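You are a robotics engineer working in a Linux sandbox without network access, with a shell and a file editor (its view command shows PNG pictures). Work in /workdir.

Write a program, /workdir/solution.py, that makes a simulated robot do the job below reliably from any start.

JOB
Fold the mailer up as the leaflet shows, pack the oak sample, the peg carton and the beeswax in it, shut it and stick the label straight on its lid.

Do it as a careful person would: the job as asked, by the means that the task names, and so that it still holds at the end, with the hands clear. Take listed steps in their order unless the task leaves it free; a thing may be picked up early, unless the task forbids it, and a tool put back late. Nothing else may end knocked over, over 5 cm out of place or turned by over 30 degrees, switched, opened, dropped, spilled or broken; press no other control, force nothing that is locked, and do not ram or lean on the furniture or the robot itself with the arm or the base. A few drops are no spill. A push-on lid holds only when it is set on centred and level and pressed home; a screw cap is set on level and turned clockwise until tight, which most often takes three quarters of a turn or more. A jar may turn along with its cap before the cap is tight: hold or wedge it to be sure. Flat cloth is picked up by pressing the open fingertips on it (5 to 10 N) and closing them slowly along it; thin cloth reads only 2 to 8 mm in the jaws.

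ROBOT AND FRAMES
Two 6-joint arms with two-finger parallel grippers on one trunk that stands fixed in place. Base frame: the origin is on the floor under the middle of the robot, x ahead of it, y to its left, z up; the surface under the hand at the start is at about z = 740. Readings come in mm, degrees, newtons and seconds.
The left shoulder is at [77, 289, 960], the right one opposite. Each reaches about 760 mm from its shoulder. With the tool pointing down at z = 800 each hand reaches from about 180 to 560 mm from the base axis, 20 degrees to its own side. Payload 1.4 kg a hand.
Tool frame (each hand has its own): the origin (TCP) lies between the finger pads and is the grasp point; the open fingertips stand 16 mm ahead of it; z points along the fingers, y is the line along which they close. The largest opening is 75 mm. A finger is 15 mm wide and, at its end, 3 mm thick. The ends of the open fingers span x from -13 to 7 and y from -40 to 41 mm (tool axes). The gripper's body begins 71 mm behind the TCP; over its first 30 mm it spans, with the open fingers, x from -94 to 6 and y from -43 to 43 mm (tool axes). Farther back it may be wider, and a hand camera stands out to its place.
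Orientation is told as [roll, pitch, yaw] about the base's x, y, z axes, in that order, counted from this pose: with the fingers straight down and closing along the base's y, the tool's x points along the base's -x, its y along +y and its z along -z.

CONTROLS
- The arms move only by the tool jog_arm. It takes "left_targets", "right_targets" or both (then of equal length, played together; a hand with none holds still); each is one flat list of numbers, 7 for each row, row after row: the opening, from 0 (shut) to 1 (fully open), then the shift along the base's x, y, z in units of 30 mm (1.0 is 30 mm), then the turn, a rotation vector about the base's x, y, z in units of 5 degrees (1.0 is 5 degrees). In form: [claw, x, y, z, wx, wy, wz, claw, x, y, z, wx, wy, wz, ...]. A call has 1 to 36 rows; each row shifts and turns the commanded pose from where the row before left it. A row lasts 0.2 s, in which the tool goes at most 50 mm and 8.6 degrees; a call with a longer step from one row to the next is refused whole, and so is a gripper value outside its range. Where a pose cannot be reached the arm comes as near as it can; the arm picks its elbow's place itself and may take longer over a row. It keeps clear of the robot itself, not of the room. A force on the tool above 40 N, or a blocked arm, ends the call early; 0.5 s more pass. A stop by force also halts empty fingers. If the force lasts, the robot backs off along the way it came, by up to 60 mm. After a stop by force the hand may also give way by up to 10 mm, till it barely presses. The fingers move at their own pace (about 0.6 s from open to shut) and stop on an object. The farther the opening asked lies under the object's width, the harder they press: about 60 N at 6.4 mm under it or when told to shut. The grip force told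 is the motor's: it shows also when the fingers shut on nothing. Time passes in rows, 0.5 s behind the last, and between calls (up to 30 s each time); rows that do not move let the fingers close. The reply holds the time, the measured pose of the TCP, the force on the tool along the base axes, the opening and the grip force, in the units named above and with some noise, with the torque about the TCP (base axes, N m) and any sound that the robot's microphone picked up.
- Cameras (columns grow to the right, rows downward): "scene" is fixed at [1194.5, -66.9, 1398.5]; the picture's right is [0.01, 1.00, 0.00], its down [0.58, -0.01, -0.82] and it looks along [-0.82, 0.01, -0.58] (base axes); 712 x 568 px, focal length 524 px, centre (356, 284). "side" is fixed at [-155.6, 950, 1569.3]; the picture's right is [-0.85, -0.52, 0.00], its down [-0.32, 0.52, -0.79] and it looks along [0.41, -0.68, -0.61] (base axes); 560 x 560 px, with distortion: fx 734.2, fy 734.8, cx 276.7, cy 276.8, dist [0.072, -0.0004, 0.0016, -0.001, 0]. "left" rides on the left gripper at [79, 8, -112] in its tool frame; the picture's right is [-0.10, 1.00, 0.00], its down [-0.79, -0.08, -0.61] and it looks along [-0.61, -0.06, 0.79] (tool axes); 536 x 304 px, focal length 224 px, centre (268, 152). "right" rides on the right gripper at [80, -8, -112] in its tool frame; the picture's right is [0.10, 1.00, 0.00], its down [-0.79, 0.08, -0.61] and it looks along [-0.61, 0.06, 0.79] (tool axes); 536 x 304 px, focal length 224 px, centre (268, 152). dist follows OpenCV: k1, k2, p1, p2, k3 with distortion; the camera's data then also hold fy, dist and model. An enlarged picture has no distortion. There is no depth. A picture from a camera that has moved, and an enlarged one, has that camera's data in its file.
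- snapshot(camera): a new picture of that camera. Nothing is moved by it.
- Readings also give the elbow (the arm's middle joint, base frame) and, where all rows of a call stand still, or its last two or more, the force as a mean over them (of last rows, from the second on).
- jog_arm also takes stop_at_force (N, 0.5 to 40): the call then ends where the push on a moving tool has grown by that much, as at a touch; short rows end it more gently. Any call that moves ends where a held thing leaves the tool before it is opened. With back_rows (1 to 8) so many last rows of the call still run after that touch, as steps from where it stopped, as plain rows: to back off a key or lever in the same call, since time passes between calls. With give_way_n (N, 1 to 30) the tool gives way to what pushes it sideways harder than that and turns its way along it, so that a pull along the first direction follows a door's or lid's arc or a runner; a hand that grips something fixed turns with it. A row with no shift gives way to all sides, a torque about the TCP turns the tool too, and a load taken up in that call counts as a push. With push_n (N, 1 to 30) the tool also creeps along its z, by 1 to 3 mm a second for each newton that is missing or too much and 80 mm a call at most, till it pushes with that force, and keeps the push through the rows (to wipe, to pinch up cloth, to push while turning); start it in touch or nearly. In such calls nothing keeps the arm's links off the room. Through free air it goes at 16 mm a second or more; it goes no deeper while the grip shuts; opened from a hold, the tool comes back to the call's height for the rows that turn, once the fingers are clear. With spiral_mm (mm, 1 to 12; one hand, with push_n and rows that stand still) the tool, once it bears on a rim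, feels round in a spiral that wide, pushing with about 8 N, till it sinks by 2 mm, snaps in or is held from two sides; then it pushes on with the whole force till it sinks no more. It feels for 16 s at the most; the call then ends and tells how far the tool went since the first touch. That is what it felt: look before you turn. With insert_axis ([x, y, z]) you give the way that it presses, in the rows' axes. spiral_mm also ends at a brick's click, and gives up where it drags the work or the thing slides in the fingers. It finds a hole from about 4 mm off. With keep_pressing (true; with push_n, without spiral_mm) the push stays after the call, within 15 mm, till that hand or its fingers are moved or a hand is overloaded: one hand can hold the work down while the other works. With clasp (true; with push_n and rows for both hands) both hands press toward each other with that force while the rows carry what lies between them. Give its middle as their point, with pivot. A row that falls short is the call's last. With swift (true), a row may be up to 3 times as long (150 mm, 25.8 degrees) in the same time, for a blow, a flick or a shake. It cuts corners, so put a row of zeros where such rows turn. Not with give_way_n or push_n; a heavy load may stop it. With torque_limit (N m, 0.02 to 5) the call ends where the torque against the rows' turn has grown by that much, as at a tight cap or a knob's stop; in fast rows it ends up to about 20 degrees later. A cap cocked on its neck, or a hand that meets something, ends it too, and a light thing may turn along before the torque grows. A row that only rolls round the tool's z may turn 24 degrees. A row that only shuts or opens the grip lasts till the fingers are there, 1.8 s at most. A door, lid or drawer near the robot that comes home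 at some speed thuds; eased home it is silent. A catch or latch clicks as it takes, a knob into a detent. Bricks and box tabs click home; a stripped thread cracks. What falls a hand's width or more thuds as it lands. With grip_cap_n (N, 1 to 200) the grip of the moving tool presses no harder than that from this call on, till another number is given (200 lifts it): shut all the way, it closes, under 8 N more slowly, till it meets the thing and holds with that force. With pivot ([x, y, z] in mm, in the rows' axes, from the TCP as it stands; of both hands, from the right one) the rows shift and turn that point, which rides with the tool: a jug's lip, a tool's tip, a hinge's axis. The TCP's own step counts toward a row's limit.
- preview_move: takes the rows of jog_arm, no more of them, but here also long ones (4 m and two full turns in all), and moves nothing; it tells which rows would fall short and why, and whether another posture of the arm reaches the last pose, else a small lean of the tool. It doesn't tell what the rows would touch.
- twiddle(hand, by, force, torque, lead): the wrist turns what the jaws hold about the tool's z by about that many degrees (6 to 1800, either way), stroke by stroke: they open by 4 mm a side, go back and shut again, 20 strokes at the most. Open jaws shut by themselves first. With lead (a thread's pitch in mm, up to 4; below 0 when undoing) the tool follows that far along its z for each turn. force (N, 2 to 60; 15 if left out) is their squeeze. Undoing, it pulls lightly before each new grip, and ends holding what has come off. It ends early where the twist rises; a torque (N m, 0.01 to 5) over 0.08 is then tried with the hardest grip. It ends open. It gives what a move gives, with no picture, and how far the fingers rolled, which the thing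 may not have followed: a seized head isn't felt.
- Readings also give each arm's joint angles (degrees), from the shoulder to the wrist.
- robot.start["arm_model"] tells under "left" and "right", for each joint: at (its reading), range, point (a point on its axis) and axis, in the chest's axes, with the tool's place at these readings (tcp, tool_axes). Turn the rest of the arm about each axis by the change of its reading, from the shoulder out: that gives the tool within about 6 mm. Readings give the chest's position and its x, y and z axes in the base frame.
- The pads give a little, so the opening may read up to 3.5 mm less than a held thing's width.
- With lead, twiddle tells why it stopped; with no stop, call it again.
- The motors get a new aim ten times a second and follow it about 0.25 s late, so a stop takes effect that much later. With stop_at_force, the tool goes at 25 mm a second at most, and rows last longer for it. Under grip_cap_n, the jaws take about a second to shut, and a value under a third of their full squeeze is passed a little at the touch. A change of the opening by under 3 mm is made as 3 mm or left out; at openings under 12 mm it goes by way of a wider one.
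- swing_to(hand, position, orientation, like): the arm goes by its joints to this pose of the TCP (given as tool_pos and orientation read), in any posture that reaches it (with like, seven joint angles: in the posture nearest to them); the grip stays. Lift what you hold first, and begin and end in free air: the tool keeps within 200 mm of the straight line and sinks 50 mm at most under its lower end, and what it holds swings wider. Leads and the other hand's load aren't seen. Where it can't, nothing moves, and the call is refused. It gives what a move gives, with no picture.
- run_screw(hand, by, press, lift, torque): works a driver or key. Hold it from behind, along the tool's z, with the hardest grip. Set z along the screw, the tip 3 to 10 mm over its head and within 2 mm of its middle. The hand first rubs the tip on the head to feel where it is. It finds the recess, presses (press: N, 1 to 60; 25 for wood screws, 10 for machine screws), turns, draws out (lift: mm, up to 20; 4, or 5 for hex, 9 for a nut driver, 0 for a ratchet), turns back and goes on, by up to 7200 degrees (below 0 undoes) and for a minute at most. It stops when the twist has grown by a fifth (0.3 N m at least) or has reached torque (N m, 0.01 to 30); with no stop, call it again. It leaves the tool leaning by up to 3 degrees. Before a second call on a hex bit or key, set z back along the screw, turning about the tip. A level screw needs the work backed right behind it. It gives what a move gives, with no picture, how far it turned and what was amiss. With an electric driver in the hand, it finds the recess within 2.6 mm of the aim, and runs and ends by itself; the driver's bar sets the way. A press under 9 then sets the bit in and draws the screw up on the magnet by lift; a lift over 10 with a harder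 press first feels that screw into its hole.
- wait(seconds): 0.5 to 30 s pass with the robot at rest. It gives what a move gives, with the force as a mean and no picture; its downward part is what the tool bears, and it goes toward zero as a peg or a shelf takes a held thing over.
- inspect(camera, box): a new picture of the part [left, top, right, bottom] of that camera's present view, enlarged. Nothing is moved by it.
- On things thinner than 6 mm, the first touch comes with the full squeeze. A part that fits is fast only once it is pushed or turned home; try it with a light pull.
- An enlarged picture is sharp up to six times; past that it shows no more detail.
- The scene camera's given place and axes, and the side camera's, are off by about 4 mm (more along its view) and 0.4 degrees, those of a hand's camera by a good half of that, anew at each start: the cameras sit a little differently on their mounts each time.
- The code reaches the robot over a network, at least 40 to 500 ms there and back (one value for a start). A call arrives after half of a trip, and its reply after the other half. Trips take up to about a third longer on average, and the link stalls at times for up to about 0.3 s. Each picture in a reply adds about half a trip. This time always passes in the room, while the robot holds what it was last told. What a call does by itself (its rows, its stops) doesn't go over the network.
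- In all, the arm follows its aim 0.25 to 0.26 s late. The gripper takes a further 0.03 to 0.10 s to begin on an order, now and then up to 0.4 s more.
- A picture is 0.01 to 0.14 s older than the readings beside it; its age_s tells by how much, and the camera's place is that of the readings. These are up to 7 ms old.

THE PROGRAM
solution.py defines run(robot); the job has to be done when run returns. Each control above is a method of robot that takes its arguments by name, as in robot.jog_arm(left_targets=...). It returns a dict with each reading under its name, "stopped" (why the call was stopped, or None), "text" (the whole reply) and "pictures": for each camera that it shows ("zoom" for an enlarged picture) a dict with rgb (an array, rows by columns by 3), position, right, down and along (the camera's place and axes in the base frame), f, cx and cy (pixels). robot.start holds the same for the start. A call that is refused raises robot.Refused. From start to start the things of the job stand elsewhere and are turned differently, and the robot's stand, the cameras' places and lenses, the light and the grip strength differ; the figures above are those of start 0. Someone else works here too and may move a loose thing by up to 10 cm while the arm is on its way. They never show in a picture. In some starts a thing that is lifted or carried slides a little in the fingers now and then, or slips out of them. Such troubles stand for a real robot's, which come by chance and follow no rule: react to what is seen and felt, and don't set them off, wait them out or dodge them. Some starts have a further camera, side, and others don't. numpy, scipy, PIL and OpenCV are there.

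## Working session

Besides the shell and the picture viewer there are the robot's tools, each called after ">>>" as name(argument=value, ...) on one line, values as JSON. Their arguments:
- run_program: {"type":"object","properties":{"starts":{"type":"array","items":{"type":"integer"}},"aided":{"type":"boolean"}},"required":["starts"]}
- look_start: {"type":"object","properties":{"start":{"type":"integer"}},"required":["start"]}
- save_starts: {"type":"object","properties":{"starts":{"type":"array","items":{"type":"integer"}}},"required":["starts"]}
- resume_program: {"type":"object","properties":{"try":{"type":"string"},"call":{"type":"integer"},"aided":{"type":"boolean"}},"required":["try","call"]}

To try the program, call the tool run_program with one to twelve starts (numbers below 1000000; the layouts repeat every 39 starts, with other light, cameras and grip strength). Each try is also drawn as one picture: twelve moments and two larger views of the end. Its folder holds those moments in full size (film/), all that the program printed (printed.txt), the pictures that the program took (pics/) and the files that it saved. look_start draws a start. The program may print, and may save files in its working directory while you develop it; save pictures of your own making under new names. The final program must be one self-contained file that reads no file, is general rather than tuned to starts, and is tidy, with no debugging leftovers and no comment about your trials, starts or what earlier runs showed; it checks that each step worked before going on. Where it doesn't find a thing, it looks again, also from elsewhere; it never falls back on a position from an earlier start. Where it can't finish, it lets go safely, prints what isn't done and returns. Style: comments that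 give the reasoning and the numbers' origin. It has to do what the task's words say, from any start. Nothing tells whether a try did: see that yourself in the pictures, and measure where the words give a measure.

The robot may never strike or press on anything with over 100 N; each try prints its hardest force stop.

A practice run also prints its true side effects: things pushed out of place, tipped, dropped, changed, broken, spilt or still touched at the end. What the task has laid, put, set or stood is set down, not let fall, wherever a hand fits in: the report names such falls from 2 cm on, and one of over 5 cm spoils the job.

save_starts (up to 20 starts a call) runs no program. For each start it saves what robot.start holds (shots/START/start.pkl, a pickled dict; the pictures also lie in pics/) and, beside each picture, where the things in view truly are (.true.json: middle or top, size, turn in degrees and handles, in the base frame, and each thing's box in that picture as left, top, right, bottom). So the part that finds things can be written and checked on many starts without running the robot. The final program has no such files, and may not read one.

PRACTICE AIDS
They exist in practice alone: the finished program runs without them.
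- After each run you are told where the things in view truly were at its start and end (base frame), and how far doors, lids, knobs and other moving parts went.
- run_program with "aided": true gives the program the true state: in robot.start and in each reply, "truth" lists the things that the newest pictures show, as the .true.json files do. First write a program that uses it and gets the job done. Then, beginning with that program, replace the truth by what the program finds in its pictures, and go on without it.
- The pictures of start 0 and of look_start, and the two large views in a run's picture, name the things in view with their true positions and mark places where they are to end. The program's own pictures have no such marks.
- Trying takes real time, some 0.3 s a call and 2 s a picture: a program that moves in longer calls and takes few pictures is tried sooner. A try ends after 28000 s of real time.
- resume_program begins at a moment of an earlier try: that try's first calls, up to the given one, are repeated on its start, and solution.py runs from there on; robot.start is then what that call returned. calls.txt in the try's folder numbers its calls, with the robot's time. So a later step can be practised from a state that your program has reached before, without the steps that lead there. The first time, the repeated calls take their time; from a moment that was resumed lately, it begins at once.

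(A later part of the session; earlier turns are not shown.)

```bash
cd /workdir && cat src/c_world.py src/d_move.py
```

```text
# ---------------------------------------------------------------- what is known

class World:
    """A Kalman filter over the errors of both arms, the fixed cameras, the mailer's place and its creases."""

    def __init__(self, start):
        self.chains = {hand: Chain(start, hand) for hand in HANDS}
        spread = {"mailer": [30, 30, 10], "creases": [0.2] * len(CREASES)}
        for hand in HANDS:
            spread[hand, "joints"] = [1, 1.5, 1.5, 3, 3, 3]
            spread[hand, "base"] = [10, 10, 8, 0.7, 0.7, 0.7]
            spread[hand, "tool"] = [1, 1, 1]
            spread[hand, "sag"] = [0.15, 0.15, 0.2]
            spread[hand, "play"] = [0.04, 0.03, 0.03, 0.07, 0.07, 0.07]
            spread[hand, "drift"] = DRIFT
        for camera in ("scene", "side"):
            spread[camera] = [5, 5, 5, 0.4, 0.4, 0.4]
        ends = np.cumsum([len(s) for s in spread.values()])
        self.at = {key: np.arange(end - len(s), end) for (key, s), end in zip(spread.items(), ends)}
        self.x = np.zeros(ends[-1])
        self.P = np.diag(np.concatenate(list(spread.values())) ** 2.0)
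        for hand in HANDS:
            self.x[self.at[hand, "sag"]] = (0.28, 0.1, 0.42)
            self.x[self.at[hand, "play"]] = (-0.14, -0.02, 0, -0.03, -0.04, -0.08)
        self.mounts = {hand: nominal_mount(hand) for hand in HANDS}
        self.last_seen_at = {hand: self.chains[hand].at for hand in HANDS}

    def floor(self):
        x, y, yaw = self.x[self.at["mailer"]]
        return shift(x, y, TABLE) @ spin(Z, yaw)

    def angles(self):
        return dict(zip(CREASES, self.x[self.at["creases"]]))

    def frames(self):
        return panel_frames(self.floor(), self.angles())

    def reset(self, index, values, spread):
        self.x[index] = values
        self.P[index, :] = self.P[:, index] = 0
        self.P[index, index] = np.square(spread)

    def index(self, crease):
        return self.at["creases"][CREASES.index(crease)]

    def expect(self, crease, angle, spread):
        self.reset([self.index(crease)], angle, spread)

    def loosen(self, mm, degrees):
        """The mailer may have slid by about that much."""
        index = self.at["mailer"]
        self.P[index, index] += np.square([mm, mm, degrees])

    def sag(self, hand, q):
        """What each of the three pitch joints bears: the reach of the next joint's middle, in units of 250 mm."""
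        tool, points, axes = self.chains[hand].forward(q)
        middles = np.array([points[3], (points[3] + points[5]) / 2, (points[5] + tool[:3, 3]) / 2])
        return np.cross(middles - points[1:4], -Z) @ axes[1] / (250, 250, 100)

    def correction(self, hand, q, way):
        """The pose that carries the tool from where it is read to where it is."""
        chain, x, at = self.chains[hand], self.x, self.at
        error = x[at[hand, "joints"]] + x[at[hand, "drift"]] + x[at[hand, "play"]] * way
        error[1:4] += x[at[hand, "sag"]] * self.sag(hand, q)
        return (nudge(x[at[hand, "base"]], chain.points[0]) @ chain.forward(q + error)[0]
                @ shift(*x[at[hand, "tool"]]) @ inverse(chain.forward(q)[0]))

    def place(self, view):
        """Sets the view's camera; returns a point and how the camera moves about it with each unknown."""
        A = np.zeros((6, len(self.x)))
        if view.name not in HANDS:
            about = view.told[:3, 3]
            view.camera = nudge(self.x[self.at[view.name]], about) @ view.told
            A[:, self.at[view.name]] = np.eye(6)
            return about, A
        hand, chain = view.name, self.chains[view.name]
        tool = self.correction(hand, view.q, view.way) @ view.told @ inverse(nominal_mount(hand))
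        view.camera = tool @ self.mounts[hand]
        J = chain.jacobian(view.q)
        A[:, self.at[hand, "joints"]] = A[:, self.at[hand, "drift"]] = J
        A[:, self.at[hand, "sag"]] = J[:, 1:4] * self.sag(hand, view.q)
        A[:, self.at[hand, "play"]] = J * view.way
        A[:, self.at[hand, "base"]] = np.eye(6)
        A[:3, self.at[hand, "base"][3:]] = np.radians(np.cross(np.eye(3), tool[:3, 3] - chain.points[0])).T
        A[:3, self.at[hand, "tool"]] = tool[:3, :3]
        return tool[:3, 3], A

    def wander(self, hand, q):
        """The part of an arm's error that no model holds fades as the arm leaves the place where it was seen."""
        kept = 0.8 * np.exp(-np.linalg.norm(q - self.last_seen_at[hand]) / 60)
        index = self.at[hand, "drift"]
        self.x[index] *= kept
        self.P[index, :] *= kept
        self.P[:, index] *= kept
        self.P[index, index] += (1 - kept ** 2) * np.square(DRIFT)
        self.last_seen_at[hand] = q

    def misses(self, view, reach):
        """How far the view's edges lie from where they are expected, and how the unknowns move them."""
        about, A = self.place(view)
        frames = self.frames()
        edges = Edges(view, frames, view.hidden)
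        if len(edges.points) == 0:
            return edges, np.zeros((0, len(self.x))), np.zeros(0), np.zeros(0, bool)
        misses, found = edges.search(view, reach)
        points, across = edges.points, edges.across
        J = -np.hstack([across, np.radians(np.cross(points - about, across))]) @ A
        J[:, self.at["mailer"]] = np.c_[across[:, :2], np.radians(np.cross(points - frames["floor"][:3, 3], across)[:, 2])]
        for k, name in enumerate(CREASES):
            _, at, axis, _ = PANELS[name]
            rides = np.array([name in lineage(panel) for panel in PANELS])[edges.panel]
            moment = np.radians(np.cross(points - apply(frames[name], at), across)) @ frames[name][:3, :3] @ axis
            J[:, self.at["creases"][k]] = moment * rides
        return edges, J, misses, found

    def search(self, views, choices):
        """Tries the values of each group of unknowns in turn, and keeps those whose silhouette covers most card.
        Scores are in square millimetres; each degree or millimetre off the expected value costs 4."""
        votes = [card_votes(view) * (2 * view.depth(self.floor()[:3, 3]) / view.f[0]) ** 2 for view in views]
        expected = self.x.copy()

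        def score(index, values):
            self.x[index] = values
            frames = self.frames()
            return (sum(np.sum(vote * silhouette(view, frames, vote.shape)) for view, vote in zip(views, votes))
                    - 4 * np.abs(values - expected[index]).max())

        for index, rows in choices * min(len(choices), 3):
            self.x[index] = max([self.x[index], *rows], key=partial(score, index))

    def fit(self, views, reaches=(12, 8, 5, 3, 2, 2)):
        """Moves the unknowns till the blank's edges lie on those in the views. Returns the share that does."""
        for view in views:
            if view.name in HANDS:
                self.wander(view.name, view.q)
        before, prior = self.x.copy(), np.linalg.inv(self.P)
        for reach in reaches:
            parts = [self.misses(view, reach) for view in views]
            J, misses, found = (np.concatenate([part[k] for part in parts]) for k in (1, 2, 3))
            step, information = robust_step(J[found], misses[found], reach / 3, prior, self.x - before)
            self.x = self.x + step
        self.P = np.linalg.inv(information)
        for view in views:
            self.place(view)
        good = found & (np.abs(misses - J @ step) < 1.2)
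        return good.sum(), len(good)


DRIFT = [0.08, 0.1, 0.1, 0.2, 0.2, 0.2]


# ---------------------------------------------------------------- moving

OPEN = 75.0
ROW = 0.2
# Degrees that each joint gives for a newton metre.
GIVE = np.array([0.72, 0.72, 0.72, 5.7, 5.7, 5.7])


class Hindered(Exception):
    """A step did not go as it should."""


class Aim:
    """Where a hand is to be: its true pose, its opening, and the force that it is to put on the tool point `at`."""

    def __init__(self, tool, width, force=(0, 0, 0), at=(0, 0, 16)):
        self.tool, self.width, self.force, self.at = tool, width, np.array(force, float), np.array(at, float)

    def moved(self, T):
        return Aim(T @ self.tool, self.width, T[:3, :3] @ self.force, self.at)

    def but(self, width=None, force=None):
        return Aim(self.tool, self.width if width is None else width, self.force if force is None else force, self.at)

    def drawn_back(self, by):
        return self.moved(shift(*-by * self.tool[:3, 2]))

    def mirrored(self):
        flip = np.diag([-1.0, 1, 1, 1]) @ self.tool @ np.diag([1.0, -1, 1, 1])
        return Aim(flip, self.width, self.force * (-1, 1, 1), self.at * (1, -1, 1))

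    def toward(self, other, share):
        tool = nudge(between(self.tool, other.tool) * share, self.tool[:3, 3]) @ self.tool
        return Aim(tool, other.width, self.force + (other.force - self.force) * share, other.at)


def aim(point, camera, lean=(0, 0), width=0.0, force=(0, 0, 0), at=(0, 0, 16)):
    """The hand with its point `at` on `point`, fingers down, the camera's side toward the bearing `camera`,
    and its top leant toward +u and then toward +v by `lean`."""
    turn = spin(-X, lean[1]) @ spin(Y, lean[0]) @ spin(Z, camera) @ spin(X, 180)
    return Aim(shift(*point) @ turn @ shift(*-np.array(at, float)), width, force, at)


def fingertip(width, finger=0):
    """The corners of a fingertip (+1 or -1 along the tool's y), or of both (0)."""
    sides = [s * (width / 2 + y) for s in ([finger] if finger else [1, -1]) for y in (0, 4.5)]
    return np.array([(x, y, 16.3) for x in (-8.5, 7) for y in sides])


def touch(point, way, camera, lean=(0, 0), width=0.0, force=(0, 0, 0), finger=0):
    """As `aim`, with the fingertip that leads along `way` just touching the plane across it at `point`."""
    corners = fingertip(width, finger)
    middle = corners.mean(0)
    turn = aim(point, camera, lean).tool[:3, :3]
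    ahead = ((corners - middle) @ turn.T @ way).max()
    return aim(np.array(point) - ahead * np.array(way), camera, lean, width, force, middle)


def finger_skin(width, finger):
    """Points on the edges of a finger's last 44 mm (or of both fingers'), from its outline in the pictures."""
    z = np.arange(16.3, -28, -1.5)
    slope, back = np.interp(-z, (-16.3, 0, 20, 33), (-8.5, -19.5, -32, -48)), np.interp(-z, (-16.3, 0, 12, 28), (4.5, 5.5, 8, 14))
    return np.concatenate([np.c_[x + 0 * z, s * (width / 2 + y) + 0 * z, z] for s in ([finger] if finger else [1, -1])
                           for x, y in ((7, 0), (7, back), (-8.5, back), (slope, 0), (slope, 4.5))])


def against(panel, frame, spot, camera, lean, width=0.0, finger=0, force=(0, 0, 0)):
    """The hand with its fingertip behind `spot` of a panel, so near that the finger touches the outer face.
    `force` is told in the flat blank's axes."""
    tip = fingertip(width, finger).mean(0)
    hand = aim(apply(frame, (*spot, 0)), camera, lean, width, frame[:3, :3] @ force, tip)
    skin = apply(inverse(frame) @ hand.tool, finger_skin(width, finger))
    over = skin[owner_at(skin) == list(PANELS).index(panel) + 1, 2].max()
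    return hand.moved(shift(*-over * frame[:3, 2]))


def hooked(frame, edge, inward, camera, lean, tip, overlap=0.0, along=0.0, across=0.0, width=0.0):
    """The hand with its point `tip` reaching `overlap` past a panel's edge, behind its outer face. It pushes
    `along` the panel (`inward` from the edge) and `across` it."""
    inward, normal = frame[:3, :3] @ inward, frame[:3, 2]
    hand = aim(apply(frame, (*edge, 0)), camera, lean, width, along * inward + across * normal, tip)
    fingers = hand.tool[:3, 2]
    return hand.moved(shift(*overlap * (fingers if fingers @ normal < 0 else inward)))


class Arm:
    """Turns aims into rows. The joints stick till the command leads them by a certain angle, which is learnt."""

    def __init__(self, world, hand, start):
        self.world, self.hand, self.chain = world, hand, world.chains[hand]
        self.lead = np.outer([-1, 1], [0.3, 1.0, 0.8, 0.6, 0.6, 0.4])
        self.way, self.adrift = np.zeros(6), False
        self.read(start)
        self.command, self.aim, self.aim_q = self.told, Aim(self.tool(), OPEN), self.q

    def read(self, reply):
        turn = Rotation.from_euler("xyz", reply[self.hand + "_orientation"], degrees=True).as_matrix()
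        self.told = pose(turn @ np.diag([-1.0, 1, -1]), reply[self.hand + "_tool_pos"])
        self.q = self.chain.solve(self.told, np.array(reply[self.hand + "_joint angles"])[REAL_JOINTS])
        self.width = reply[self.hand + "_width"]
        self.force = np.array(reply[self.hand + "_contact_force"])

    def tool(self):
        return self.world.correction(self.hand, self.q, self.way) @ self.told

    def torques(self, q, goal):
        wrench = np.r_[goal.force, np.cross(goal.tool[:3, :3] @ goal.at, goal.force) * np.radians(1)]
        return wrench @ self.chain.jacobian(q) / np.radians(1) / 1000

    def row(self, goal):
        q = self.aim_q
        for _ in range(2):
            q = self.chain.solve(inverse(self.world.correction(self.hand, q, self.way)) @ goal.tool, q)
        load = GIVE * self.torques(q, goal)
        change = q - self.aim_q + 0.3 * (load - GIVE * self.torques(self.aim_q, self.aim))
        self.way = np.clip(self.way + change / 0.1, -1, 1)
        lead = self.lead.mean(0) + (self.lead[1] - self.lead[0]) / 2 * self.way + load
        command = self.chain.forward(np.clip(q + lead, *self.chain.limits.T))[0]
        # The robot refuses to come near its crossbar; leaning away about the fingertips gains 2 mm a degree.
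        for _ in range(15):
            if outside(hand_points(command[None], OPEN)[0], *CROSSBAR).min() > 6:
                break
            command = spin(Y, 1, apply(command, (0, 0, 16))) @ command
        step = between(self.command, command)
        self.command, self.aim, self.aim_q = command, goal, q
        n = int(max(np.linalg.norm(step[:3]) / 48, np.linalg.norm(step[3:]) / 8.3)) + 1
        return [[goal.width / OPEN, *(step[:3] / n / 30), *(step[3:] / n / 5)]] * n

    def learn(self):
        lead = self.chain.solve(self.command, self.q) - self.q
        for side, moved in enumerate((self.way < -0.99, self.way > 0.99)):
            self.lead[side, moved] += 0.7 * np.clip(lead - self.lead[side], -0.8, 0.8)[moved]

    def restart(self):
        """Lets the next move set out from where the hand is, not from where it was to be."""
        self.aim, self.aim_q = Aim(self.tool(), self.aim.width), self.q


class Rig:
    """The robot, as told in the world's true frame."""

    def __init__(self, robot):
        self.robot = robot
        self.world = World(robot.start)
        self.arms = {hand: Arm(self.world, hand, robot.start) for hand in HANDS}
        self.carrying, self.clicks = None, 0
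        self.fixed = [name for name in robot.start["pictures"] if name not in HANDS]
        for hand in HANDS:
            self.world.mounts[hand] = find_mount(View(robot.start["pictures"][hand]), hand)[0]

    def call(self, tool, **arguments):
        return getattr(self.robot, tool)(**arguments)

    def play(self, paths, speed, rest=0, **options):
        """Takes each hand through its aims (the hands' n-th aims together) at `speed` mm a second."""
        marks, last = [], {hand: self.arms[hand].aim for hand in paths}
        for k in range(max(map(len, paths.values()))):
            ends, count = {hand: path[min(k, len(path) - 1)] for hand, path in paths.items()}, 1
            for hand, end in ends.items():
                change = between(last[hand].tool, end.tool)
                length = max(np.linalg.norm(change[:3]), np.linalg.norm(change[3:]) * 3,
                             np.linalg.norm(end.force - last[hand].force) * 2)
                count = max(count, length / (speed * ROW), np.linalg.norm(change[3:]) / 7.5)
            count = int(np.ceil(count - 0.05))
            marks += [{hand: last[hand].toward(end, (i + 1) / count) for hand, end in ends.items()} for i in range(count)]
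            last = ends
        marks += [last] * rest
        while marks:
            rows, ends = {hand: [] for hand in marks[0]}, [0]
            before = {arm: dict(vars(arm)) for arm in self.arms.values()}
            while len(ends) <= len(marks) and ends[-1] < 30:
                for hand, mark in marks[len(ends) - 1].items():
                    rows[hand] += self.arms[hand].row(mark)
                ends.append(max(map(len, rows.values())))
                for made in rows.values():
                    made += [[made[-1][0]] + [0] * 6] * (ends[-1] - len(made))
            try:
                reply = self.call("jog_arm", **options, **{
                    hand + "_targets": [float(x) for row in made for x in row] for hand, made in rows.items()})
            except self.robot.Refused as refusal:
                for arm, state in before.items():
                    vars(arm).update(state)
                raise Hindered(str(refusal)) from None
            self.clicks += reply.get("heard", "").count("click")
            for arm in self.arms.values():
                arm.read(reply)
            done, stop = len(ends) - 1, reply["stopped"] or "out of reach" in reply["text"] and "a pose was out of reach"
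            if stop:
                holding = {hand: arm.aim for hand, arm in self.arms.items() if hand not in rows and arm.aim.force.any()}
                for hand in HANDS if reply["stopped"] else rows:
                    self.arms[hand].command, self.arms[hand].adrift = self.arms[hand].told, True
                    self.arms[hand].restart()
                # Card that slips from the jaws, where it was only being bent, is no reason to give up.
                if self.carrying or "left the tool" not in stop:
                    raise Hindered(stop)
                done = min(np.searchsorted(ends, int(re.search(r"row (\d+)", stop)[1])), len(marks) - 1)
                marks = [{**mark, **holding} for mark in marks]
            marks = marks[done:]
        return reply

    def go(self, speed=170, within=None, **paths):
        """Through free air; with `within`, it corrects till the fingertips are so many mm from the last aims."""
        for _ in range(4):
            for hand in paths:
                self.arms[hand].restart()
            self.play(paths, speed, rest=1 if within else 0)
            for hand in paths:
                self.arms[hand].learn()
            paths = {hand: path[-1:] for hand, path in paths.items() if within and np.linalg.norm(
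                apply(self.arms[hand].tool(), path[-1].at) - apply(path[-1].tool, path[-1].at)) > within}
            if not paths:
                break

    def anchor(self, hand):
        """A stop leaves the commanded pose unknown; in free air, a swing to where the hand is sets it anew."""
        arm = self.arms[hand]
        turn = Rotation.from_matrix(arm.told[:3, :3] @ np.diag([-1.0, 1, -1])).as_euler("xyz", degrees=True)
        arm.command, arm.adrift = arm.told, False
        arm.read(self.call("swing_to", hand=hand, position=arm.told[:3, 3].tolist(), orientation=turn.tolist()))

    def push(self, speed=50, rest=0, **options):
        """In touch with something: the lag tells nothing about the joints' friction then."""
        return self.play({hand: options.pop(hand) for hand in HANDS if hand in options}, speed, rest, **options)

    def view(self, name, picture=None):
        view = View(picture or self.call("snapshot", camera=name)["pictures"][name])
        view.name = name
        if name in HANDS:
            view.q, view.way = self.arms[name].q, self.arms[name].way
        self.world.place(view)
        view.hidden = np.maximum(*(hand_mask(view, arm.tool(), arm.width) for arm in self.arms.values()))
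        return view

    def look(self, *names, **options):
        return self.world.fit([self.view(name) for name in names], **options)
```

```bash
cd /workdir && cat src/e_work.py src/f_find.py
```

```text
# ---------------------------------------------------------------- folding

def hinge(crease, angle):
    _, at, axis, _ = PANELS[crease]
    return spin(axis, angle, at)


def steps(first, last, size=14):
    return np.linspace(first, last, int(abs(last - first) / size) + 2)


def blend(x, knots, *rows):
    """Each row's value at x, of values told at the knots."""
    return [np.interp(x, knots, row) for row in rows]


def raised_to(hand, z):
    return hand.moved(shift(z=max(z - apply(hand.tool, hand.at)[2], 0)))


OTHER = {"left": "right", "right": "left"}
NOTHING = np.zeros(3)
# A right fit finds 35 to 80 % of the edges (the arms hide the rest), a wrong one under 15 %.
FITS = 0.27
PARKED = aim((200, -10, 100), 0, (20, 0), OPEN)


class Worker(Rig):
    """Moves about the mailer. All are told in its frame, as for the right hand; the left mirrors them."""

    def require(self, holds, complaint):
        if not holds:
            raise Hindered(complaint)

    def placed(self, hand, aims):
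        return [(a.mirrored() if hand == "left" else a).moved(self.world.floor()) for a in aims]

    def own(self, hand):
        """The hand's last aim, as the moves tell it."""
        last = self.arms[hand].aim.moved(inverse(self.world.floor()))
        return last.mirrored() if hand == "left" else last

    def angle(self, crease):
        return self.world.angles()[crease]

    def panel(self, hand, name, changed=()):
        """A panel's frame as the hand's moves tell it, with some creases at other angles than now."""
        angles = {crease.replace(hand, "right") if hand in crease else crease.replace("right", "left"): angle
                  for crease, angle in self.world.angles().items()}
        return panel_frames(np.eye(4), {**angles, **dict(changed)})[name]

    def move(self, hand, *aims, **options):
        self.go(**options, **{hand: self.placed(hand, aims)})

    def press(self, hand, *aims, speed=50, rest=0, **options):
        return self.play({hand: self.placed(hand, aims)}, speed, rest, **options)

    def insist(self, hand, path, lacking=NOTHING, speed=45):
        """Follows a path under a load that is only roughly known. What the hand lacks at the end is added to the
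        command, up to 15 mm, and returned."""
        arm = self.arms[hand]
        for _ in range(3):
            self.play({hand: [one.moved(shift(*lacking)) for one in path]}, speed, 1)
            path = path[-1:]
            miss = apply(path[0].tool, path[0].at) - apply(arm.tool(), path[0].at)
            if np.linalg.norm(miss) < 3:
                break
            lacking = np.clip(lacking + 0.8 * miss, -15, 15)
        return lacking

    def route(self, hand, goal, height):
        """A way through the air with the fingertips at least so high. It follows the joints, which keeps them in range."""
        arm = self.arms[hand]
        ends = [raised_to(end, TABLE + height) for end in (arm.aim.but(force=NOTHING), goal)]
        first, last = postures(hand, np.array([end.tool for end in ends]))[0]
        path = ends[:1]
        for share in np.linspace(0, 1, int(np.abs(last - first).max() / 25) + 2)[1:-1]:
            path.append(Aim(arm.chain.forward(first + (last - first) * share)[0], goal.width))
            path[-1].tool[2, 3] = ends[0].toward(ends[1], share).tool[2, 3]
        return path + [ends[1], goal]

    def travel(self, hand, goal, height, **options):
        self.go(**{hand: self.route(hand, goal, height)}, **options)

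    def park(self, *hands):
        paths = {}
        for hand in hands:
            now, (goal,) = self.arms[hand].aim.but(force=NOTHING), self.placed(hand, [PARKED])
            change = between(now.tool, goal.tool)
            if np.linalg.norm(change[3:]) > 110:
                paths[hand] = self.route(hand, goal, 105)
            elif np.abs(change).max() > 4 or now.width < OPEN:
                paths[hand] = [raised_to(now, TABLE + 105), goal]
        if paths:
            self.go(**paths)
        for hand in hands:
            if self.arms[hand].adrift:
                self.anchor(hand)

    def survey(self, ranges=(), slid=3, cameras=HANDS):
        """Looks how the mailer lies. `ranges` tell between which angles the creases that were worked on may be,
        or, for several creases together, list their angles."""
        self.reckon([self.view(name) for name in cameras], dict(ranges), slid)

    def reckon(self, views, ranges, slid):
        world, tries = self.world, []
        before = world.x.copy(), world.P.copy()
        creases = [([world.index(key)], steps(*span, 2.5)[:, None]) if isinstance(key, str) else
                   ([world.index(crease) for crease in key], span) for key, span in ranges.items()]
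        for reach in sorted({slid, max(slid, 25), 60, 120}):
            world.x, world.P = before[0].copy(), before[1].copy()
            for view in views:
                world.place(view)
            world.search(views, [([index], world.x[index] + np.linspace(-span, span, 15 if reach < 40 else 29)[:, None])
                                 for index, span in zip(world.at["mailer"], (reach, reach, min(reach / 2, 40))) if reach > 5] + creases)
            for index, _ in creases:
                world.reset(index, world.x[index], 4)
            world.loosen(min(reach, 20), min(reach, 20) / 3)
            good, sought = world.fit(views)
            tries.append((good / max(sought, 60), world.x, world.P))
            if tries[-1][0] > FITS:
                break
        share, x, P = max(tries, key=lambda tried: tried[0])
        world.x, world.P = (x, P) if share > FITS / 2 else before
        self.require(share > FITS / 2, "the mailer does not look as it should")
        self.require(abs(flat((x - before[0])[world.at["mailer"]])) < slid + 30, "the mailer has been moved")

    def holds(self, hand):
        return self.arms[hand].aim.force.any()

    def hold(self, hand, spot, camera, lean, width=0, force=22):
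        """Presses the mailer on the table with the fingertips."""
        down = touch((*spot, CARD), -Z, camera, lean, width)
        self.move(hand, down.moved(shift(z=105)), down.moved(shift(z=6)))
        self.press(hand, down, down.but(force=-force * Z), speed=70)

    def let_go(self, hand):
        self.press(hand, self.own(hand).but(force=NOTHING), speed=100)
        self.park(hand)

    def pinch(self, hand, around, grip, thickness=CARD):
        around = around.but(34, NOTHING)
        self.move(hand, around.moved(shift(0, -20, 70)), around, within=2)
        self.press(hand, around.but(0), rest=9, grip_cap_n=grip); self.show("pinched", hand)
        self.require(0.8 < self.arms[hand].width < thickness + 3, "the card is not in the jaws")

    def unpinch(self, hand):
        loose = self.own(hand).but(force=NOTHING)
        self.press(hand, loose, speed=100)
        self.press(hand, loose.but(30), rest=2, grip_cap_n=200)
        tip = apply(loose.tool, (0, 0, 16))
        away = max(np.degrees(np.arcsin(-loose.tool[1, 2])), 0)
        self.move(hand, loose.but(30).moved(shift(0, -30, 40) @ spin(X, away, tip)))
        self.park(hand)


# ---------------------------------------------------------------- finding things

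SIDE = {"left": 1, "right": -1}
WIDE_REACHES = (30, 30, 20, 20, 12, 8, 5, 3, 2, 2)


def flat(points):
    return np.asarray(points)[..., 0] + 1j * np.asarray(points)[..., 1]


def solid(places, z):
    return np.stack(np.broadcast_arrays(np.real(places), np.imag(places), z), -1)


def bearing(z):
    return np.degrees(np.angle(z))


def heading(degrees):
    return np.exp(1j * np.radians(degrees))


def grid(middle, half_x, half_y, cell):
    return middle + np.arange(-half_x, half_x + 0.1, cell)[:, None] + 1j * np.arange(-half_y, half_y + 0.1, cell)


def ramp(x, zero, one):
    return np.clip((x - zero) / (one - zero), 0, 1)


CELL = 4
TABLE_GRID = grid(500, 400, 720, CELL)


def sample(view, image, places, z):
    """What an image of a view shows of places at the height z; not a number where it shows nothing of them."""
    points = solid(places, z)
    pixels = view.project(points)
    pixels[view.depth(points) < 30] = -9
    values = pick(image, pixels)
    values[pick(np.float32(view.hidden), pixels) > 0] = np.nan
    return values


def tones(view):
    """The logarithms of brightness, red over green and green over blue, each counted from the table's own."""
    red, green, blue = np.log(cv2.GaussianBlur(view.rgb, (0, 0), 0.7) + 3).transpose(2, 0, 1)
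    image = np.dstack([green, red - green, green - blue])
    seen = sample(view, image, grid(450, 200, 500, 10), TABLE).reshape(-1, 3)
    wood = seen[(np.abs(seen[:, 1] - 0.22) < 0.17) & (seen[:, 2] > 0.12) & (seen[:, 1] + seen[:, 2] > 0.25)]
    return (image - (np.median(wood, 0) if len(wood) > 30 else np.nan)).transpose(2, 0, 1)


def mosaic(views, looks, places, z, sharpness=2):
    """The mean of a look over all views, at places; near and steep views count most. Returns their number, too."""
    total, weights, count = 0, 1e-9, 0
    for view in views:
        values = sample(view, np.float32(looks(*np.float32(view.tones))), places, z)
        rise = view.camera[2, 3] - z
        weight = (view.f[0] * rise / (np.abs(places - flat(view.camera[:3, 3])) ** 2 + rise ** 2)) ** sharpness
        seen = np.isfinite(values)
        total, weights, count = total + np.nan_to_num(values) * weight, weights + weight * seen, count + seen
    return np.float32(total / weights), count


# Sheen takes redness and yellowness from the table in the ratio 0.6, so red - 0.6 yellow is a hue.
def looks_like_table(light, red, yellow):
    return ramp(np.abs(red), 0.08, 0.05) * ramp(np.abs(yellow), 0.13, 0.08) * ramp(light, -1.1, -0.8)


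def looks_like_card(light, red, yellow):
    return ramp(red + yellow, -0.7, -0.9) * ramp(yellow, -0.3, -0.45)


def looks_like_paper(light, red, yellow):
    return ramp(light, -0.7, -0.2) * ramp(yellow, -0.06, -0.14) * ramp(red + yellow, -0.9, -0.7)


def looks_like_oak(light, red, yellow):
    return ramp(red - 0.6 * yellow, 0.02, 0.07) * ramp(light, 0.1, -0.1) - 2 * ramp(red, 0.2, 0.35)


def looks_like_carton(light, red, yellow):
    return ramp(red, 0.2, 0.35) * 1.3 + 0.7 * looks_like_paper(light, red, yellow)


def looks_like_wax(light, red, yellow):
    return ramp(red - 0.6 * yellow, -0.06, -0.18) * ramp(yellow, -0.3, -0.18)


def looks_like_label(light, red, yellow):
    return 0.7 * looks_like_paper(light, red, yellow) + 0.5 * ramp(light, -1.2, -0.3)


class Thing:
    """Something with a known outline: its size, its corners' radius and its look, and where it was last found."""

    def __init__(self, name, size, corner, looks, base=0.0):
        self.name, self.size, self.corner, self.looks = name, np.array(size), corner, looks
        self.place, self.yaw, self.base = None, 0.0, base

    def frame(self):
        return shift(self.place.real, self.place.imag, TABLE + self.base) @ spin(Z, self.yaw)

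    def beyond(self, places, place, yaw):
        """How far outside of the outline places are."""
        local = (places - place) / heading(yaw)
        x, y = np.abs(local.real) - self.size[0] / 2 + self.corner, np.abs(local.imag) - self.size[1] / 2 + self.corner
        return np.hypot(np.maximum(x, 0), np.maximum(y, 0)) + np.minimum(np.maximum(x, y), 0) - self.corner

    def pattern(self, places, place, yaw, blur):
        """Weights that give 1 for a look that is 1 inside of the outline and 0 round it."""
        beyond = self.beyond(places, place, yaw)
        weights = -beyond * np.exp(-(beyond / blur) ** 2 / 2)
        return np.float32(np.where(beyond < 0, weights / weights[beyond < 0].sum(), -weights / weights[beyond >= 0].sum()))

    def seek(self, views, allowed):
        """The best match among the allowed places of the table's grid: its score, place and yaw."""
        level = TABLE + self.base + self.size[2] / 2
        image = mosaic(views, self.looks, TABLE_GRID, level, 1)[0]
        found = []
        for yaw in range(0, 180 if self.corner < 20 else 1, 9):
            scores = cv2.filter2D(image, -1, self.pattern(grid(0, 76, 76, CELL), 0, yaw, 8)) * allowed
            found.append((scores.max(), yaw, TABLE_GRID.flat[scores.argmax()]))
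        score, yaw, place = max(found, key=lambda match: match[0])
        places = grid(place, 80, 80, 1.25)
        image = mosaic(views, self.looks, places, level)[0]
        x, y, yaw = minimize(lambda p: -np.sum(image * self.pattern(places, p[0] + 1j * p[1], p[2], 5 if self.size[2] else 2.5)),
                             (place.real, place.imag, yaw), method="Nelder-Mead", options=dict(
                                 initial_simplex=np.r_[np.zeros((1, 3)), 3 * np.eye(3)] + (place.real, place.imag, yaw),
                                 xatol=0.1, fatol=1e-3)).x
        return score, x + 1j * y, yaw


def seek_blank(views):
    """Slides and turns the flat blank's outline over the blue that the views show. Returns its share, x, y and yaw."""
    places = grid(400, 552, 648, 6)
    red, _, blue = np.moveaxis([sample(view, view.rgb, places, TABLE + CARD) for view in views], -1, 0)
    votes = np.float32(np.tanh((blue > 1.45 * red + 3).sum(0) - (red > 1.2 * blue + 3).sum(0)))
    found = []
    for yaw in range(-180, 180, 4):
        inside = np.float32(owner_at(solid(grid(0, 342, 342, 6) / heading(yaw), 0)) > 0)
        pattern = 2 * inside - cv2.dilate(inside, np.ones((9, 9)))
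        _, top, _, (j, i) = cv2.minMaxLoc(cv2.matchTemplate(votes, pattern, cv2.TM_CCORR))
        found.append((top / np.abs(pattern).sum(), places[i + 57, j + 57].real, places[i + 57, j + 57].imag, yaw))
    return max(found)


def the_goods():
    return [Thing("oak sample", (95, 52, 16), 0, looks_like_oak), Thing("peg carton", (85, 50, 16), 0, looks_like_carton),
            Thing("beeswax", (54, 54, 17), 27, looks_like_wax)]


def the_label():
    return Thing("label", (76, 100, 0), 0, looks_like_label, 75)
```

```bash
cd /workdir && cat src/g_room.py src/h_carry.py
```

```text
# ---------------------------------------------------------------- room for the arms

def strung(*corners):
    """Points about 12 mm apart along a line through the corners."""
    corners = np.array(corners, float)
    return np.vstack([np.linspace(a, b, int(np.linalg.norm(b - a) / 12) + 2)[:-1] for a, b in zip(corners, corners[1:])])


def box_edges(xs, ys, zs):
    return np.vstack([strung(*[(xs[i], ys[j], z) for i, j in ((0, 0), (0, 1), (1, 1), (1, 0), (0, 0))]) for z in zs])


def thinned(points, cell):
    return np.unique(np.round(points / cell), axis=0, return_index=True)[1]


# The hand's edges in tool axes, from the task's figures and the pictures; a finger's y counts from its pad.
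FINGER = strung((7, 0, -62), (7, 0, 16), (7, 4, 16), (7, 8, -10), (7, 28, -62), (-60, 28, -62), (-98, 10, -62), (-98, 0, -45),
                (-56, 0, -27), (-33, 0, -10), (-8.5, 0, 16), (-8.5, 4, 16), (-15, 8, -10), (-60, 28, -62))
PALM = np.vstack([box_edges((-94, 6), (-43, 43), (-62, -101)), box_edges((64, 96), (-22, 22), (-98, -130)),
                  strung((6, 0, -105), (64, 0, -105))])
# Balls that fill the wrist (2), its motor (4) and the forearm (7).
ARM_RADII = np.array([33] * 2 + [37] * 4 + [40] * 7)
# The robot's crossbar, with the 12 mm that it keeps the (open) hand off it.
CROSSBAR = np.eye(4), (-60, -430, 700), (162, 430, 853)


def hand_points(tools, widths):
    """Points on the hand for each of its poses, and how far behind the fingertips each is."""
    finger = FINGER + np.multiply.outer(np.broadcast_to(widths, len(tools)), Y / 2)[:, None]
    points = np.hstack([finger, finger * (1, -1, 1), np.broadcast_to(PALM, (len(tools), *PALM.shape))])
    return points @ tools[:, :3, :3].transpose(0, 2, 1) + tools[:, None, :3, 3], 16 - points[0, :, 2]


def postures(hand, tools):
    """Joint angles and the arm's balls for many poses at once. The lengths are those of robot.start["arm_model"]:
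    shoulder, upper arm and forearm work in one upright plane, which also holds the wrist's middle."""
    def dot(a, b):
        return (a * b).sum(-1)

    def normal(a):
        return a / np.linalg.norm(a, axis=-1, keepdims=True)

    def angle(y, x):
        return np.degrees(np.arctan2(y, x))

    s, fingers = SIDE[hand], tools[:, :3, 2]
    shoulder, wrist = np.array([60, 300 * s, 960]), tools[:, :3, :3] @ (-44, 0, -166) + tools[:, :3, 3]
    out = normal((wrist - shoulder) * (1, 1, 0))
    across = np.cross(Z, out)
    link = normal(fingers - dot(fingers, across)[:, None] * across)
    motor, knuckle = np.cross(across, link), wrist - 74 * link
    r, z = dot(knuckle - shoulder, out) - 20, knuckle[:, 2] - shoulder[2]
    stretch = (r ** 2 + z ** 2 - 264 ** 2 - 252 ** 2) / (2 * 264 * 252)
    bend = np.degrees(np.arccos(np.clip(stretch, -1, 1)))
    upper = angle(r, z) - angle(252 * sin(bend), 264 + 252 * cos(bend))
    q = np.c_[-s * angle(out[:, 1], out[:, 0]), upper, bend + 13.8 - 600 * np.maximum(stretch - 1, 0),
              (angle(dot(link, out), link[:, 2]) - upper - bend + 166.2) % 360 - 180,
              np.degrees(np.arccos(-s * dot(fingers, across))),
              -s * angle(dot(np.cross(motor, tools[:, :3, 0]), fingers), dot(motor, tools[:, :3, 0]))]
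    elbow = shoulder + out * (20 + 264 * sin(upper))[:, None] + Z * 264 * cos(upper)[:, None]
    balls = [wrist + 35 * fingers, wrist] + [wrist + motor * d for d in (-68, -35, 35, 68)]
    return q, np.stack(balls + [knuckle + (elbow - knuckle) * share for share in np.linspace(0, 1, 7)], 1)


def outside(points, frame, low, high):
    """How far points are from a box; below 0 within it."""
    local = apply(inverse(frame), points)
    beyond = np.maximum(low - local, local - high)
    return np.linalg.norm(np.maximum(beyond, 0), axis=-1) + np.minimum(beyond.max(-1), 0)


def arms_apart(left, right):
    """The least distance between the arms, each given as poses and widths."""
    parts = []
    for hand, (tools, widths) in zip(HANDS, (left, right)):
        points = hand_points(tools, widths)[0][:, ::4]
        parts.append(np.hstack([points, postures(hand, tools)[1]]))
    radii = np.r_[np.full(points.shape[1], 5), ARM_RADII]
    return np.array([(cdist(*pair) - radii[:, None] - radii).min() for pair in zip(*parts)])


class Plan:
    """Signed distances on the table's grid from an area; above 0 outside of it."""

    def __init__(self, area):
        inner, outer = (cv2.distanceTransform(np.uint8(part), cv2.DIST_L2, 5) for part in (area, ~area))
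        self.distance = CELL * np.clip(outer - inner, -999, 999)

    def __call__(self, places):
        cells = (places - TABLE_GRID[0, 0]) / CELL + 0.5 + 0.5j
        return self.distance[tuple(np.clip(part, 0, n - 1).astype(int) for part, n in zip((cells.real, cells.imag), TABLE_GRID.shape))]


class Room:
    """What the arms and the card have to keep clear of."""

    def __init__(self, views, floor):
        self.wood = mosaic(views, looks_like_table, TABLE_GRID, TABLE + 1, 0)[0]
        self.blank = Plan(owner_at(apply(inverse(floor), solid(TABLE_GRID, TABLE))) > 0)(TABLE_GRID) < 14
        # The table stands square to the robot. Some views take the floor for wood, but far fewer than the table.
        def stretch(shares, middle):
            runs = np.cumsum(np.convolve(shares, np.ones(3) / 3, "same") < 0.55)
            return np.nonzero(runs == runs[middle])[0][[0, -1]]

        right, left = stretch(np.percentile(np.maximum(self.wood, self.blank)[50:125], 65, 0), 180)
        near = stretch([np.percentile(np.r_[row[~covered], 1], 65) for row, covered in
                        zip(self.wood[:, right:left], self.blank[:, right:left])], 80)[0]
        table = np.zeros(TABLE_GRID.shape, bool)
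        table[near + 1:, right + 1:left + 1] = True
        self.off_table = Plan(table)
        self.goods, self.label = the_goods(), the_label()

    def map_the_rest(self):
        """What else stands on the table counts as tall. A place is bare if a quarter of the views sees wood there,
        for the others may look at something before it."""
        rest = (self.off_table(TABLE_GRID) < -20) & (self.wood < 0.25) & ~self.blank
        for frame, low, high in self.feeder() + self.boxes(self.goods):
            rest &= outside(solid(TABLE_GRID, TABLE + 1), frame, low, high) > 28
        self.off_rest = Plan(cv2.morphologyEx(np.uint8(rest), cv2.MORPH_OPEN, np.ones((13, 13))) > 0)

    def free_for(self, thing):
        """Where on the table's grid a thing may be: on the table, and not where another one is, unless it was put on that."""
        free = self.off_table(TABLE_GRID) < -10
        for other in self.goods + [self.label]:
            if other is not thing and other.place is not None and (thing.place is None or abs(thing.place - other.place) > 45):
                free &= other.beyond(TABLE_GRID, other.place, other.yaw) > 15
        return free

    def plan(self, low, tall):
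        """Distances from the goods less `low`, or from the taller things less `tall`, whichever is smaller."""
        def near(boxes, z):
            return Plan(np.min([outside(solid(TABLE_GRID, TABLE + z), *box) for box in boxes], 0) < 1).distance

        plan = Plan(self.blank)
        plan.distance = np.minimum(near(self.boxes(self.goods), 8) - low,
                                   np.minimum(near(self.feeder(), 73), self.off_rest.distance) - tall)
        return plan

    def feeder(self):
        """The feeder's block and the end of the label that stands out, as measured from the label's middle."""
        return [(self.label.frame(), (-60, -27, -125), (60, 91, 0)), (self.label.frame(), (-38, -50, -4), (38, 0, 0))]

    def boxes(self, goods):
        return [(good.frame(), good.size * (-0.5, -0.5, -3), good.size * (0.5, 0.5, 1)) for good in goods]

    def clearance(self, points, boxes):
        # The leaflet leans away from the robot by 28 degrees and is 270 mm high.
        height = points[..., 2] - TABLE
        rest = np.maximum(0.9 * self.off_rest(flat(points) - 0.5 * height) - 4, height - 275)
        return np.min([rest] + [outside(points, *box) for box in boxes], 0)


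def arm_margins(world, room, hand, tools):
    """For each pose, how well the joints stay in range and the arm keeps clear; 1 is enough, 0 is at the limit."""
    q, balls = postures(hand, tools)
    low, high = (world.chains[hand].limits + world.x[world.at[hand, "joints"], None]).T
    return np.array([np.minimum(q - low, high - q).min(1) / 8 + 0.2,
                     (room.clearance(balls, room.feeder()) - ARM_RADII).min(1) / 15,
                     (outside(balls, *CROSSBAR) - ARM_RADII).min(1) / 25 + 0.5])


# ---------------------------------------------------------------- looking round

# x, y, z, the camera's bearing and the lean, for the left hand; the right one mirrors them.
LOOKOUTS = ((310, 400, 920, 180, (-3, 0)), (380, 480, 900, 105, (0, 0)), (440, 270, 900, 160, (-12, 0)),
            (300, 170, 920, 180, (-3, 0)), (420, 200, 890, 55, (0, 0)))
MORE_LOOKOUTS = ((330, 300, 910, 130, (0, 0)), (400, 400, 900, 180, (-10, 0)), (330, 480, 900, 150, (0, 0)))
# A thing scores 0.5 to 0.9 where it is.
FOUND = 0.42


def turn_label_to_feeder(label, views):
    """The label's outline is the same both ways round; the dark feeder shows beyond its far end."""
    beyond = grid(72j, 45, 12, 6) * heading(label.yaw)
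    ends = [mosaic(views, lambda light, *_: light, label.place + s * beyond, TABLE + label.base, 0)[0].mean() for s in (1, -1)]
    label.yaw = (label.yaw + 180 * np.argmin(ends) + 180) % 360 - 180


class Finder(Worker):
    def stand_by(self, *hands):
        """Takes hands up and out to their own sides, the farther if the mailer lies that way."""
        for hand in hands:
            aside = self.overhead(hand, 330, 330 + np.clip(SIDE[hand] * self.world.floor()[1, 3], 0, 150), 880, 120, (0, 15))
            if np.abs(between(self.arms[hand].aim.tool, aside.tool)).max() > 1:
                self.travel(hand, aside, 105)

    def overhead(self, hand, x, y, z, camera, lean):
        return aim((x, y * SIDE[hand], z), camera * SIDE[hand], (lean[0], lean[1] * SIDE[hand]), OPEN)

    def look_from(self, spot, hands=HANDS):
        self.go(**{hand: [self.overhead(hand, *spot)] for hand in hands})
        return [self.view(hand) for hand in hands]

    def toned(self, views):
        for view in views:
            self.world.place(view)
            view.tones = np.float16(tones(view))
        return views

    def find_blank(self, views):
        world = self.world
        share, *lie = seek_blank(views)
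        world.reset(world.at["mailer"], lie, (25, 25, 8))
        for cameras in (self.fixed, ["left"], ["right"]):
            world.fit([view for view in views if view.name in cameras], WIDE_REACHES)
        return share

    def explore(self):
        """Finds the blank, learns on it how the arms and cameras err, and then maps the table."""
        world, views = self.world, [self.view(name, picture) for name, picture in self.robot.start["pictures"].items()]
        share = self.find_blank(views); self.say('blank', share)
        for spot in LOOKOUTS:
            new = self.look_from(spot) + [self.view(name) for name in self.fixed if spot is LOOKOUTS[0]]
            views += new
            if share < 0.2:
                share = self.find_blank(new)
            else:
                world.fit(new, WIDE_REACHES[2:])
        self.require(share >= 0.2, "the blank was not found")
        x, y = np.clip(world.floor()[:2, 3], (330, -70), (430, 50))
        for u, v, z, camera, lean in ((130, -30, 110, 130, (-12, 25)), (130, 20, 110, 90, (0, 5)), (120, 0, 100, 90, (-5, 22))):
            self.go(**{hand: [self.overhead(hand, x + v, u + y * SIDE[hand], TABLE + z, camera, lean)] for hand in HANDS})
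            views += [self.view(hand) for hand in HANDS]
            world.fit(views[-2:], WIDE_REACHES[3:])
        room = self.room = Room(self.toned(views), world.floor())
        for thing in room.goods[::-1] + [room.label]:
            if not self.spot(thing, views):
                self.search_for(thing)
        turn_label_to_feeder(room.label, views)
        room.map_the_rest()

    def spot(self, thing, views, near=None):
        """Notes where the views show a thing, within `near` mm of its last place or anywhere; tells whether they do."""
        allowed = self.room.free_for(thing) & (near is None or np.abs(TABLE_GRID - thing.place) < near)
        score, place, yaw = thing.seek(views, allowed); self.seen(thing, score, place, yaw)
        if score > FOUND:
            thing.place, thing.yaw = place, thing.yaw + (yaw - thing.yaw + 90) % 180 - 90
        return score > FOUND

    def search_for(self, thing):
        self.stand_by(*HANDS)
        views = self.toned([self.view(name) for name in self.fixed])
        for spots in (MORE_LOOKOUTS, LOOKOUTS[:4]):
            for spot in spots:
                views += self.toned(self.look_from(spot))
            if self.spot(thing, views):
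                return
        raise Hindered(f"the {thing.name} was not found")


# ---------------------------------------------------------------- carrying the goods

# The lean toward the camera lifts the fingers' wide blades over the box's wall; the grip may be off the middle.
GRIP_SHAPES = np.array([(lean, along) for lean in (10, 18, 26, 34) for along in (-14, 0, 14)])
GRIPS = [touch((along, 0, 4), -Z, 0, (lean, 0), OPEN) for lean, along in GRIP_SHAPES]
# Enough for 60 g at a friction of 0.3 with a wide margin, and too little to dent a carton.
LIGHT_GRIP = 12


def shortfall(margins):
    return np.maximum(1 - margins, 0) ** 2


class Carrier(Finder):
    """The goods stand on the left, so the left hand carries them."""

    def hand_margins(self, hand, tools, boxes, width=OPEN):
        points = hand_points(tools, width)[0]
        return np.min([*arm_margins(self.world, self.room, hand, tools), self.room.clearance(points, boxes).min(1) / 6,
                       outside(hand_points(tools, OPEN)[0], *CROSSBAR).min(1) / 16], 0)

    def card_boxes(self):
        """The panels that stand up, made thick toward their outer faces."""
        return [(frame, (*PANELS[name][3].min(0)[:2], -20), (*PANELS[name][3].max(0)[:2], 9 if "outer" in name else CARD))
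                for name, frame in self.world.frames().items()
                if name.split()[-1] in ("front", "back", "lid", "tuck", "wing", "outer", "ear") and frame[2, 2] < 0.9]

    def obstacles(self, good):
        room = self.room
        return room.feeder() + self.card_boxes() + room.boxes([other for other in room.goods if other is not good])

    def grip_costs(self, good, frames, width, above):
        """For each frame and grip, how short of room the arm is down there and at the pose `above` it."""
        tools = [(np.array(frames)[:, None] @ np.array([lift(grip).tool for grip in GRIPS])).reshape(-1, 4, 4)
                 for lift in (lambda grip: grip, above)]
        margins = np.minimum(*(self.hand_margins("left", part, self.obstacles(good), width) for part in tools))
        return shortfall(margins).reshape(len(frames), -1)

    def plan_carry(self, good, frame, targets, prices):
        """The cost of the best way to take a good from a frame to one of the targets (frames whose x points to the
        hand's camera); the grip, in the good's frame; and the frame that the good ends in."""
        turns = np.array([spin(Z, turn) for turn in range(0, 360, 20 if good.corner else 180)])
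        take = self.grip_costs(good, frame @ turns, OPEN, lambda grip: grip.drawn_back(100))
        put = self.grip_costs(good, targets, good.size[1] + 7, lambda grip: grip.moved(shift(z=80))) + np.reshape(prices, (-1, 1))
        lean, along = GRIP_SHAPES.T
        costs = take.min(0) + put.min(0) + 0.002 * np.abs(lean - 16) + np.abs(along) * (9 if good.corner else 0.004)
        k = costs.argmin()
        turn = turns[take[:, k].argmin()]
        return costs[k] - np.min(prices), GRIPS[k].moved(turn), targets[put[:, k].argmin()] @ inverse(turn)

    def look_for(self, good):
        """Tells whether the left hand sees the good where it was; if it doesn't see it at all, both search for it."""
        place, yaw = good.place, good.yaw
        if not self.spot(good, self.toned([self.view("left")]), 170):
            self.search_for(good)
            return False
        return abs(good.place - place) < 20 and abs(good.yaw - yaw) < 15

    def come_over(self, good, targets, prices):
        """Takes the open hand to just above the good, looking again on the way. Returns the plan that still holds."""
        for _ in range(6):
            cost, grip, target = self.plan_carry(good, good.frame(), targets, prices)
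            if cost > 0.7:
                self.push_free(good, targets[:12], prices[:12])
                continue
            self.travel("left", grip.drawn_back(100).moved(good.frame()), 100)
            if self.look_for(good):
                self.go(left=[grip.drawn_back(50).moved(good.frame())])
                if self.look_for(good):
                    return grip, target
        raise Hindered(f"the {good.name} cannot be reached")

    def push_free(self, good, targets, prices):
        """Pushes a good that is too far, too near or too hemmed in for a grip by 80 mm, with the shut fingertips."""
        boxes, choices = self.obstacles(good), []
        for way in heading(np.arange(0, 360, 30)):
            line, track = good.place - way * np.arange(80), good.place + way * np.linspace(20, 90, 5)
            behind = line[good.beyond(line, good.place, good.yaw) < 18][-1]
            hooks = [touch(solid(behind, TABLE + 3), -Z, camera, solid(lean * way, 0))
                     for lean in (0, 18, 36) for camera in range(0, 360, 30)]
            costs = shortfall(np.min([self.hand_margins("left", np.array([pose_of(hook).tool for hook in hooks]), boxes, 0)
                                      for pose_of in (lambda hook: hook, lambda hook: hook.drawn_back(45),
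                                                      lambda hook: hook.moved(shift(*solid(98 * way, 0))))], 0))
            costs += np.repeat((0, 0.05, 0.15), 12)
            room = min(self.room.clearance(solid(track, TABLE + 8), boxes).min(), -self.room.off_table(track).max() - 30)
            then = self.plan_carry(good, shift(*solid(80 * way, 0)) @ good.frame(), targets, prices)[0]
            choices.append((costs.min() + shortfall(room / 60) + np.sqrt(then) / 3, way, hooks[costs.argmin()], costs.min()))
        _, way, hook, cost = min(choices, key=lambda choice: choice[0])
        self.require(cost < 1, f"no finger fits behind the {good.name}")
        end = hook.moved(shift(*solid(98 * way, 0)))
        self.travel("left", hook.drawn_back(45), 100)
        self.go(left=[hook], within=3, speed=80)
        self.push(60, 1, left=[end.but(force=solid(1.5 * way, 0))]); self.show("pushed free", "left")
        self.go(left=[end.moved(shift(*solid(-12 * way, 12))), end.moved(shift(*solid(-12 * way, 60)))])
        good.place += 80 * way

    def carry(self, good, targets, prices, height, by=NOTHING):
        """Takes a good to the best of the targets and sets it down. On the way its bottom is so high, and it comes
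        straight in from the offset `by`."""
        arm = self.arms["left"]
        self.stand_by("right")
        grip, target = self.come_over(good, targets, prices)
        around, down = grip.moved(good.frame()), grip.but(0).moved(target)
        self.go(left=[around], within=2, speed=90)
        self.push(rest=7, grip_cap_n=LIGHT_GRIP, left=[around.but(0)]); self.show("gripped", "left")
        self.require(-5 < arm.width - good.size[1] < 3, f"the {good.name} is not in the jaws")
        self.carrying = good
        over = down.moved(shift(z=TABLE + height - target[2, 3]))
        self.go(left=self.route("left", over.moved(shift(*by)), height) + [over], speed=130, within=2)
        self.require(arm.width > good.size[1] - 6, f"the {good.name} has slipped from the jaws")
        self.push(70, left=[down.moved(shift(z=6))])
        self.push(25, 1, left=[down.but(force=-2.5 * Z)]); self.show("set", "left")
        self.carrying = None
        good.place, good.yaw, good.base = flat(target[:3, 3]), bearing(flat(target[:3, 0])), target[2, 3] - TABLE
        free = down.but(good.size[1] + 7)
        self.push(left=[down])
        self.push(rest=4, grip_cap_n=200, left=[free])
        self.go(left=[over.but(free.width).moved(shift(z=15))], speed=110)

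    def depots(self, good, busy):
        """Places on the table for a good that is in the way, and what speaks against each."""
        room = self.room
        places, yaws = (part.ravel() for part in np.meshgrid(grid(400 + 330j, 200, 280, 20), (90, 135, 180)))
        corners = places + heading(yaws) * np.array([[1], [-1]]) * (good.size[0] - good.size[1]) / 2
        others = [other.beyond(corners, other.place, other.yaw) for other in room.goods if other is not good]
        wood = Plan(cv2.blur(np.maximum(room.wood, room.blank), (5, 5)) < 0.6)
        # These are distances from the good's middle line; half of its width is 26 mm.
        prices = (shortfall((busy(corners).min(0) - 26) / 30) + shortfall((np.min(others, (0, 1)) - 26) / 35)
                  + shortfall((-room.off_table(corners).max(0) - 26) / 60) + shortfall((room.off_rest(corners).min(0) - 26) / 50)
                  + 0.2 * shortfall(np.maximum(wood(corners).min(0), 0) / 26) + np.abs(places - good.place) / 2000)
        best = np.argsort(prices + shortfall((480 - np.abs(places - flat(self.arms["left"].chain.points[0]))) / 20))[:60]
        return [shift(place.real, place.imag, TABLE) @ spin(Z, yaw) for place, yaw in zip(places[best], yaws[best])], prices[best]
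```

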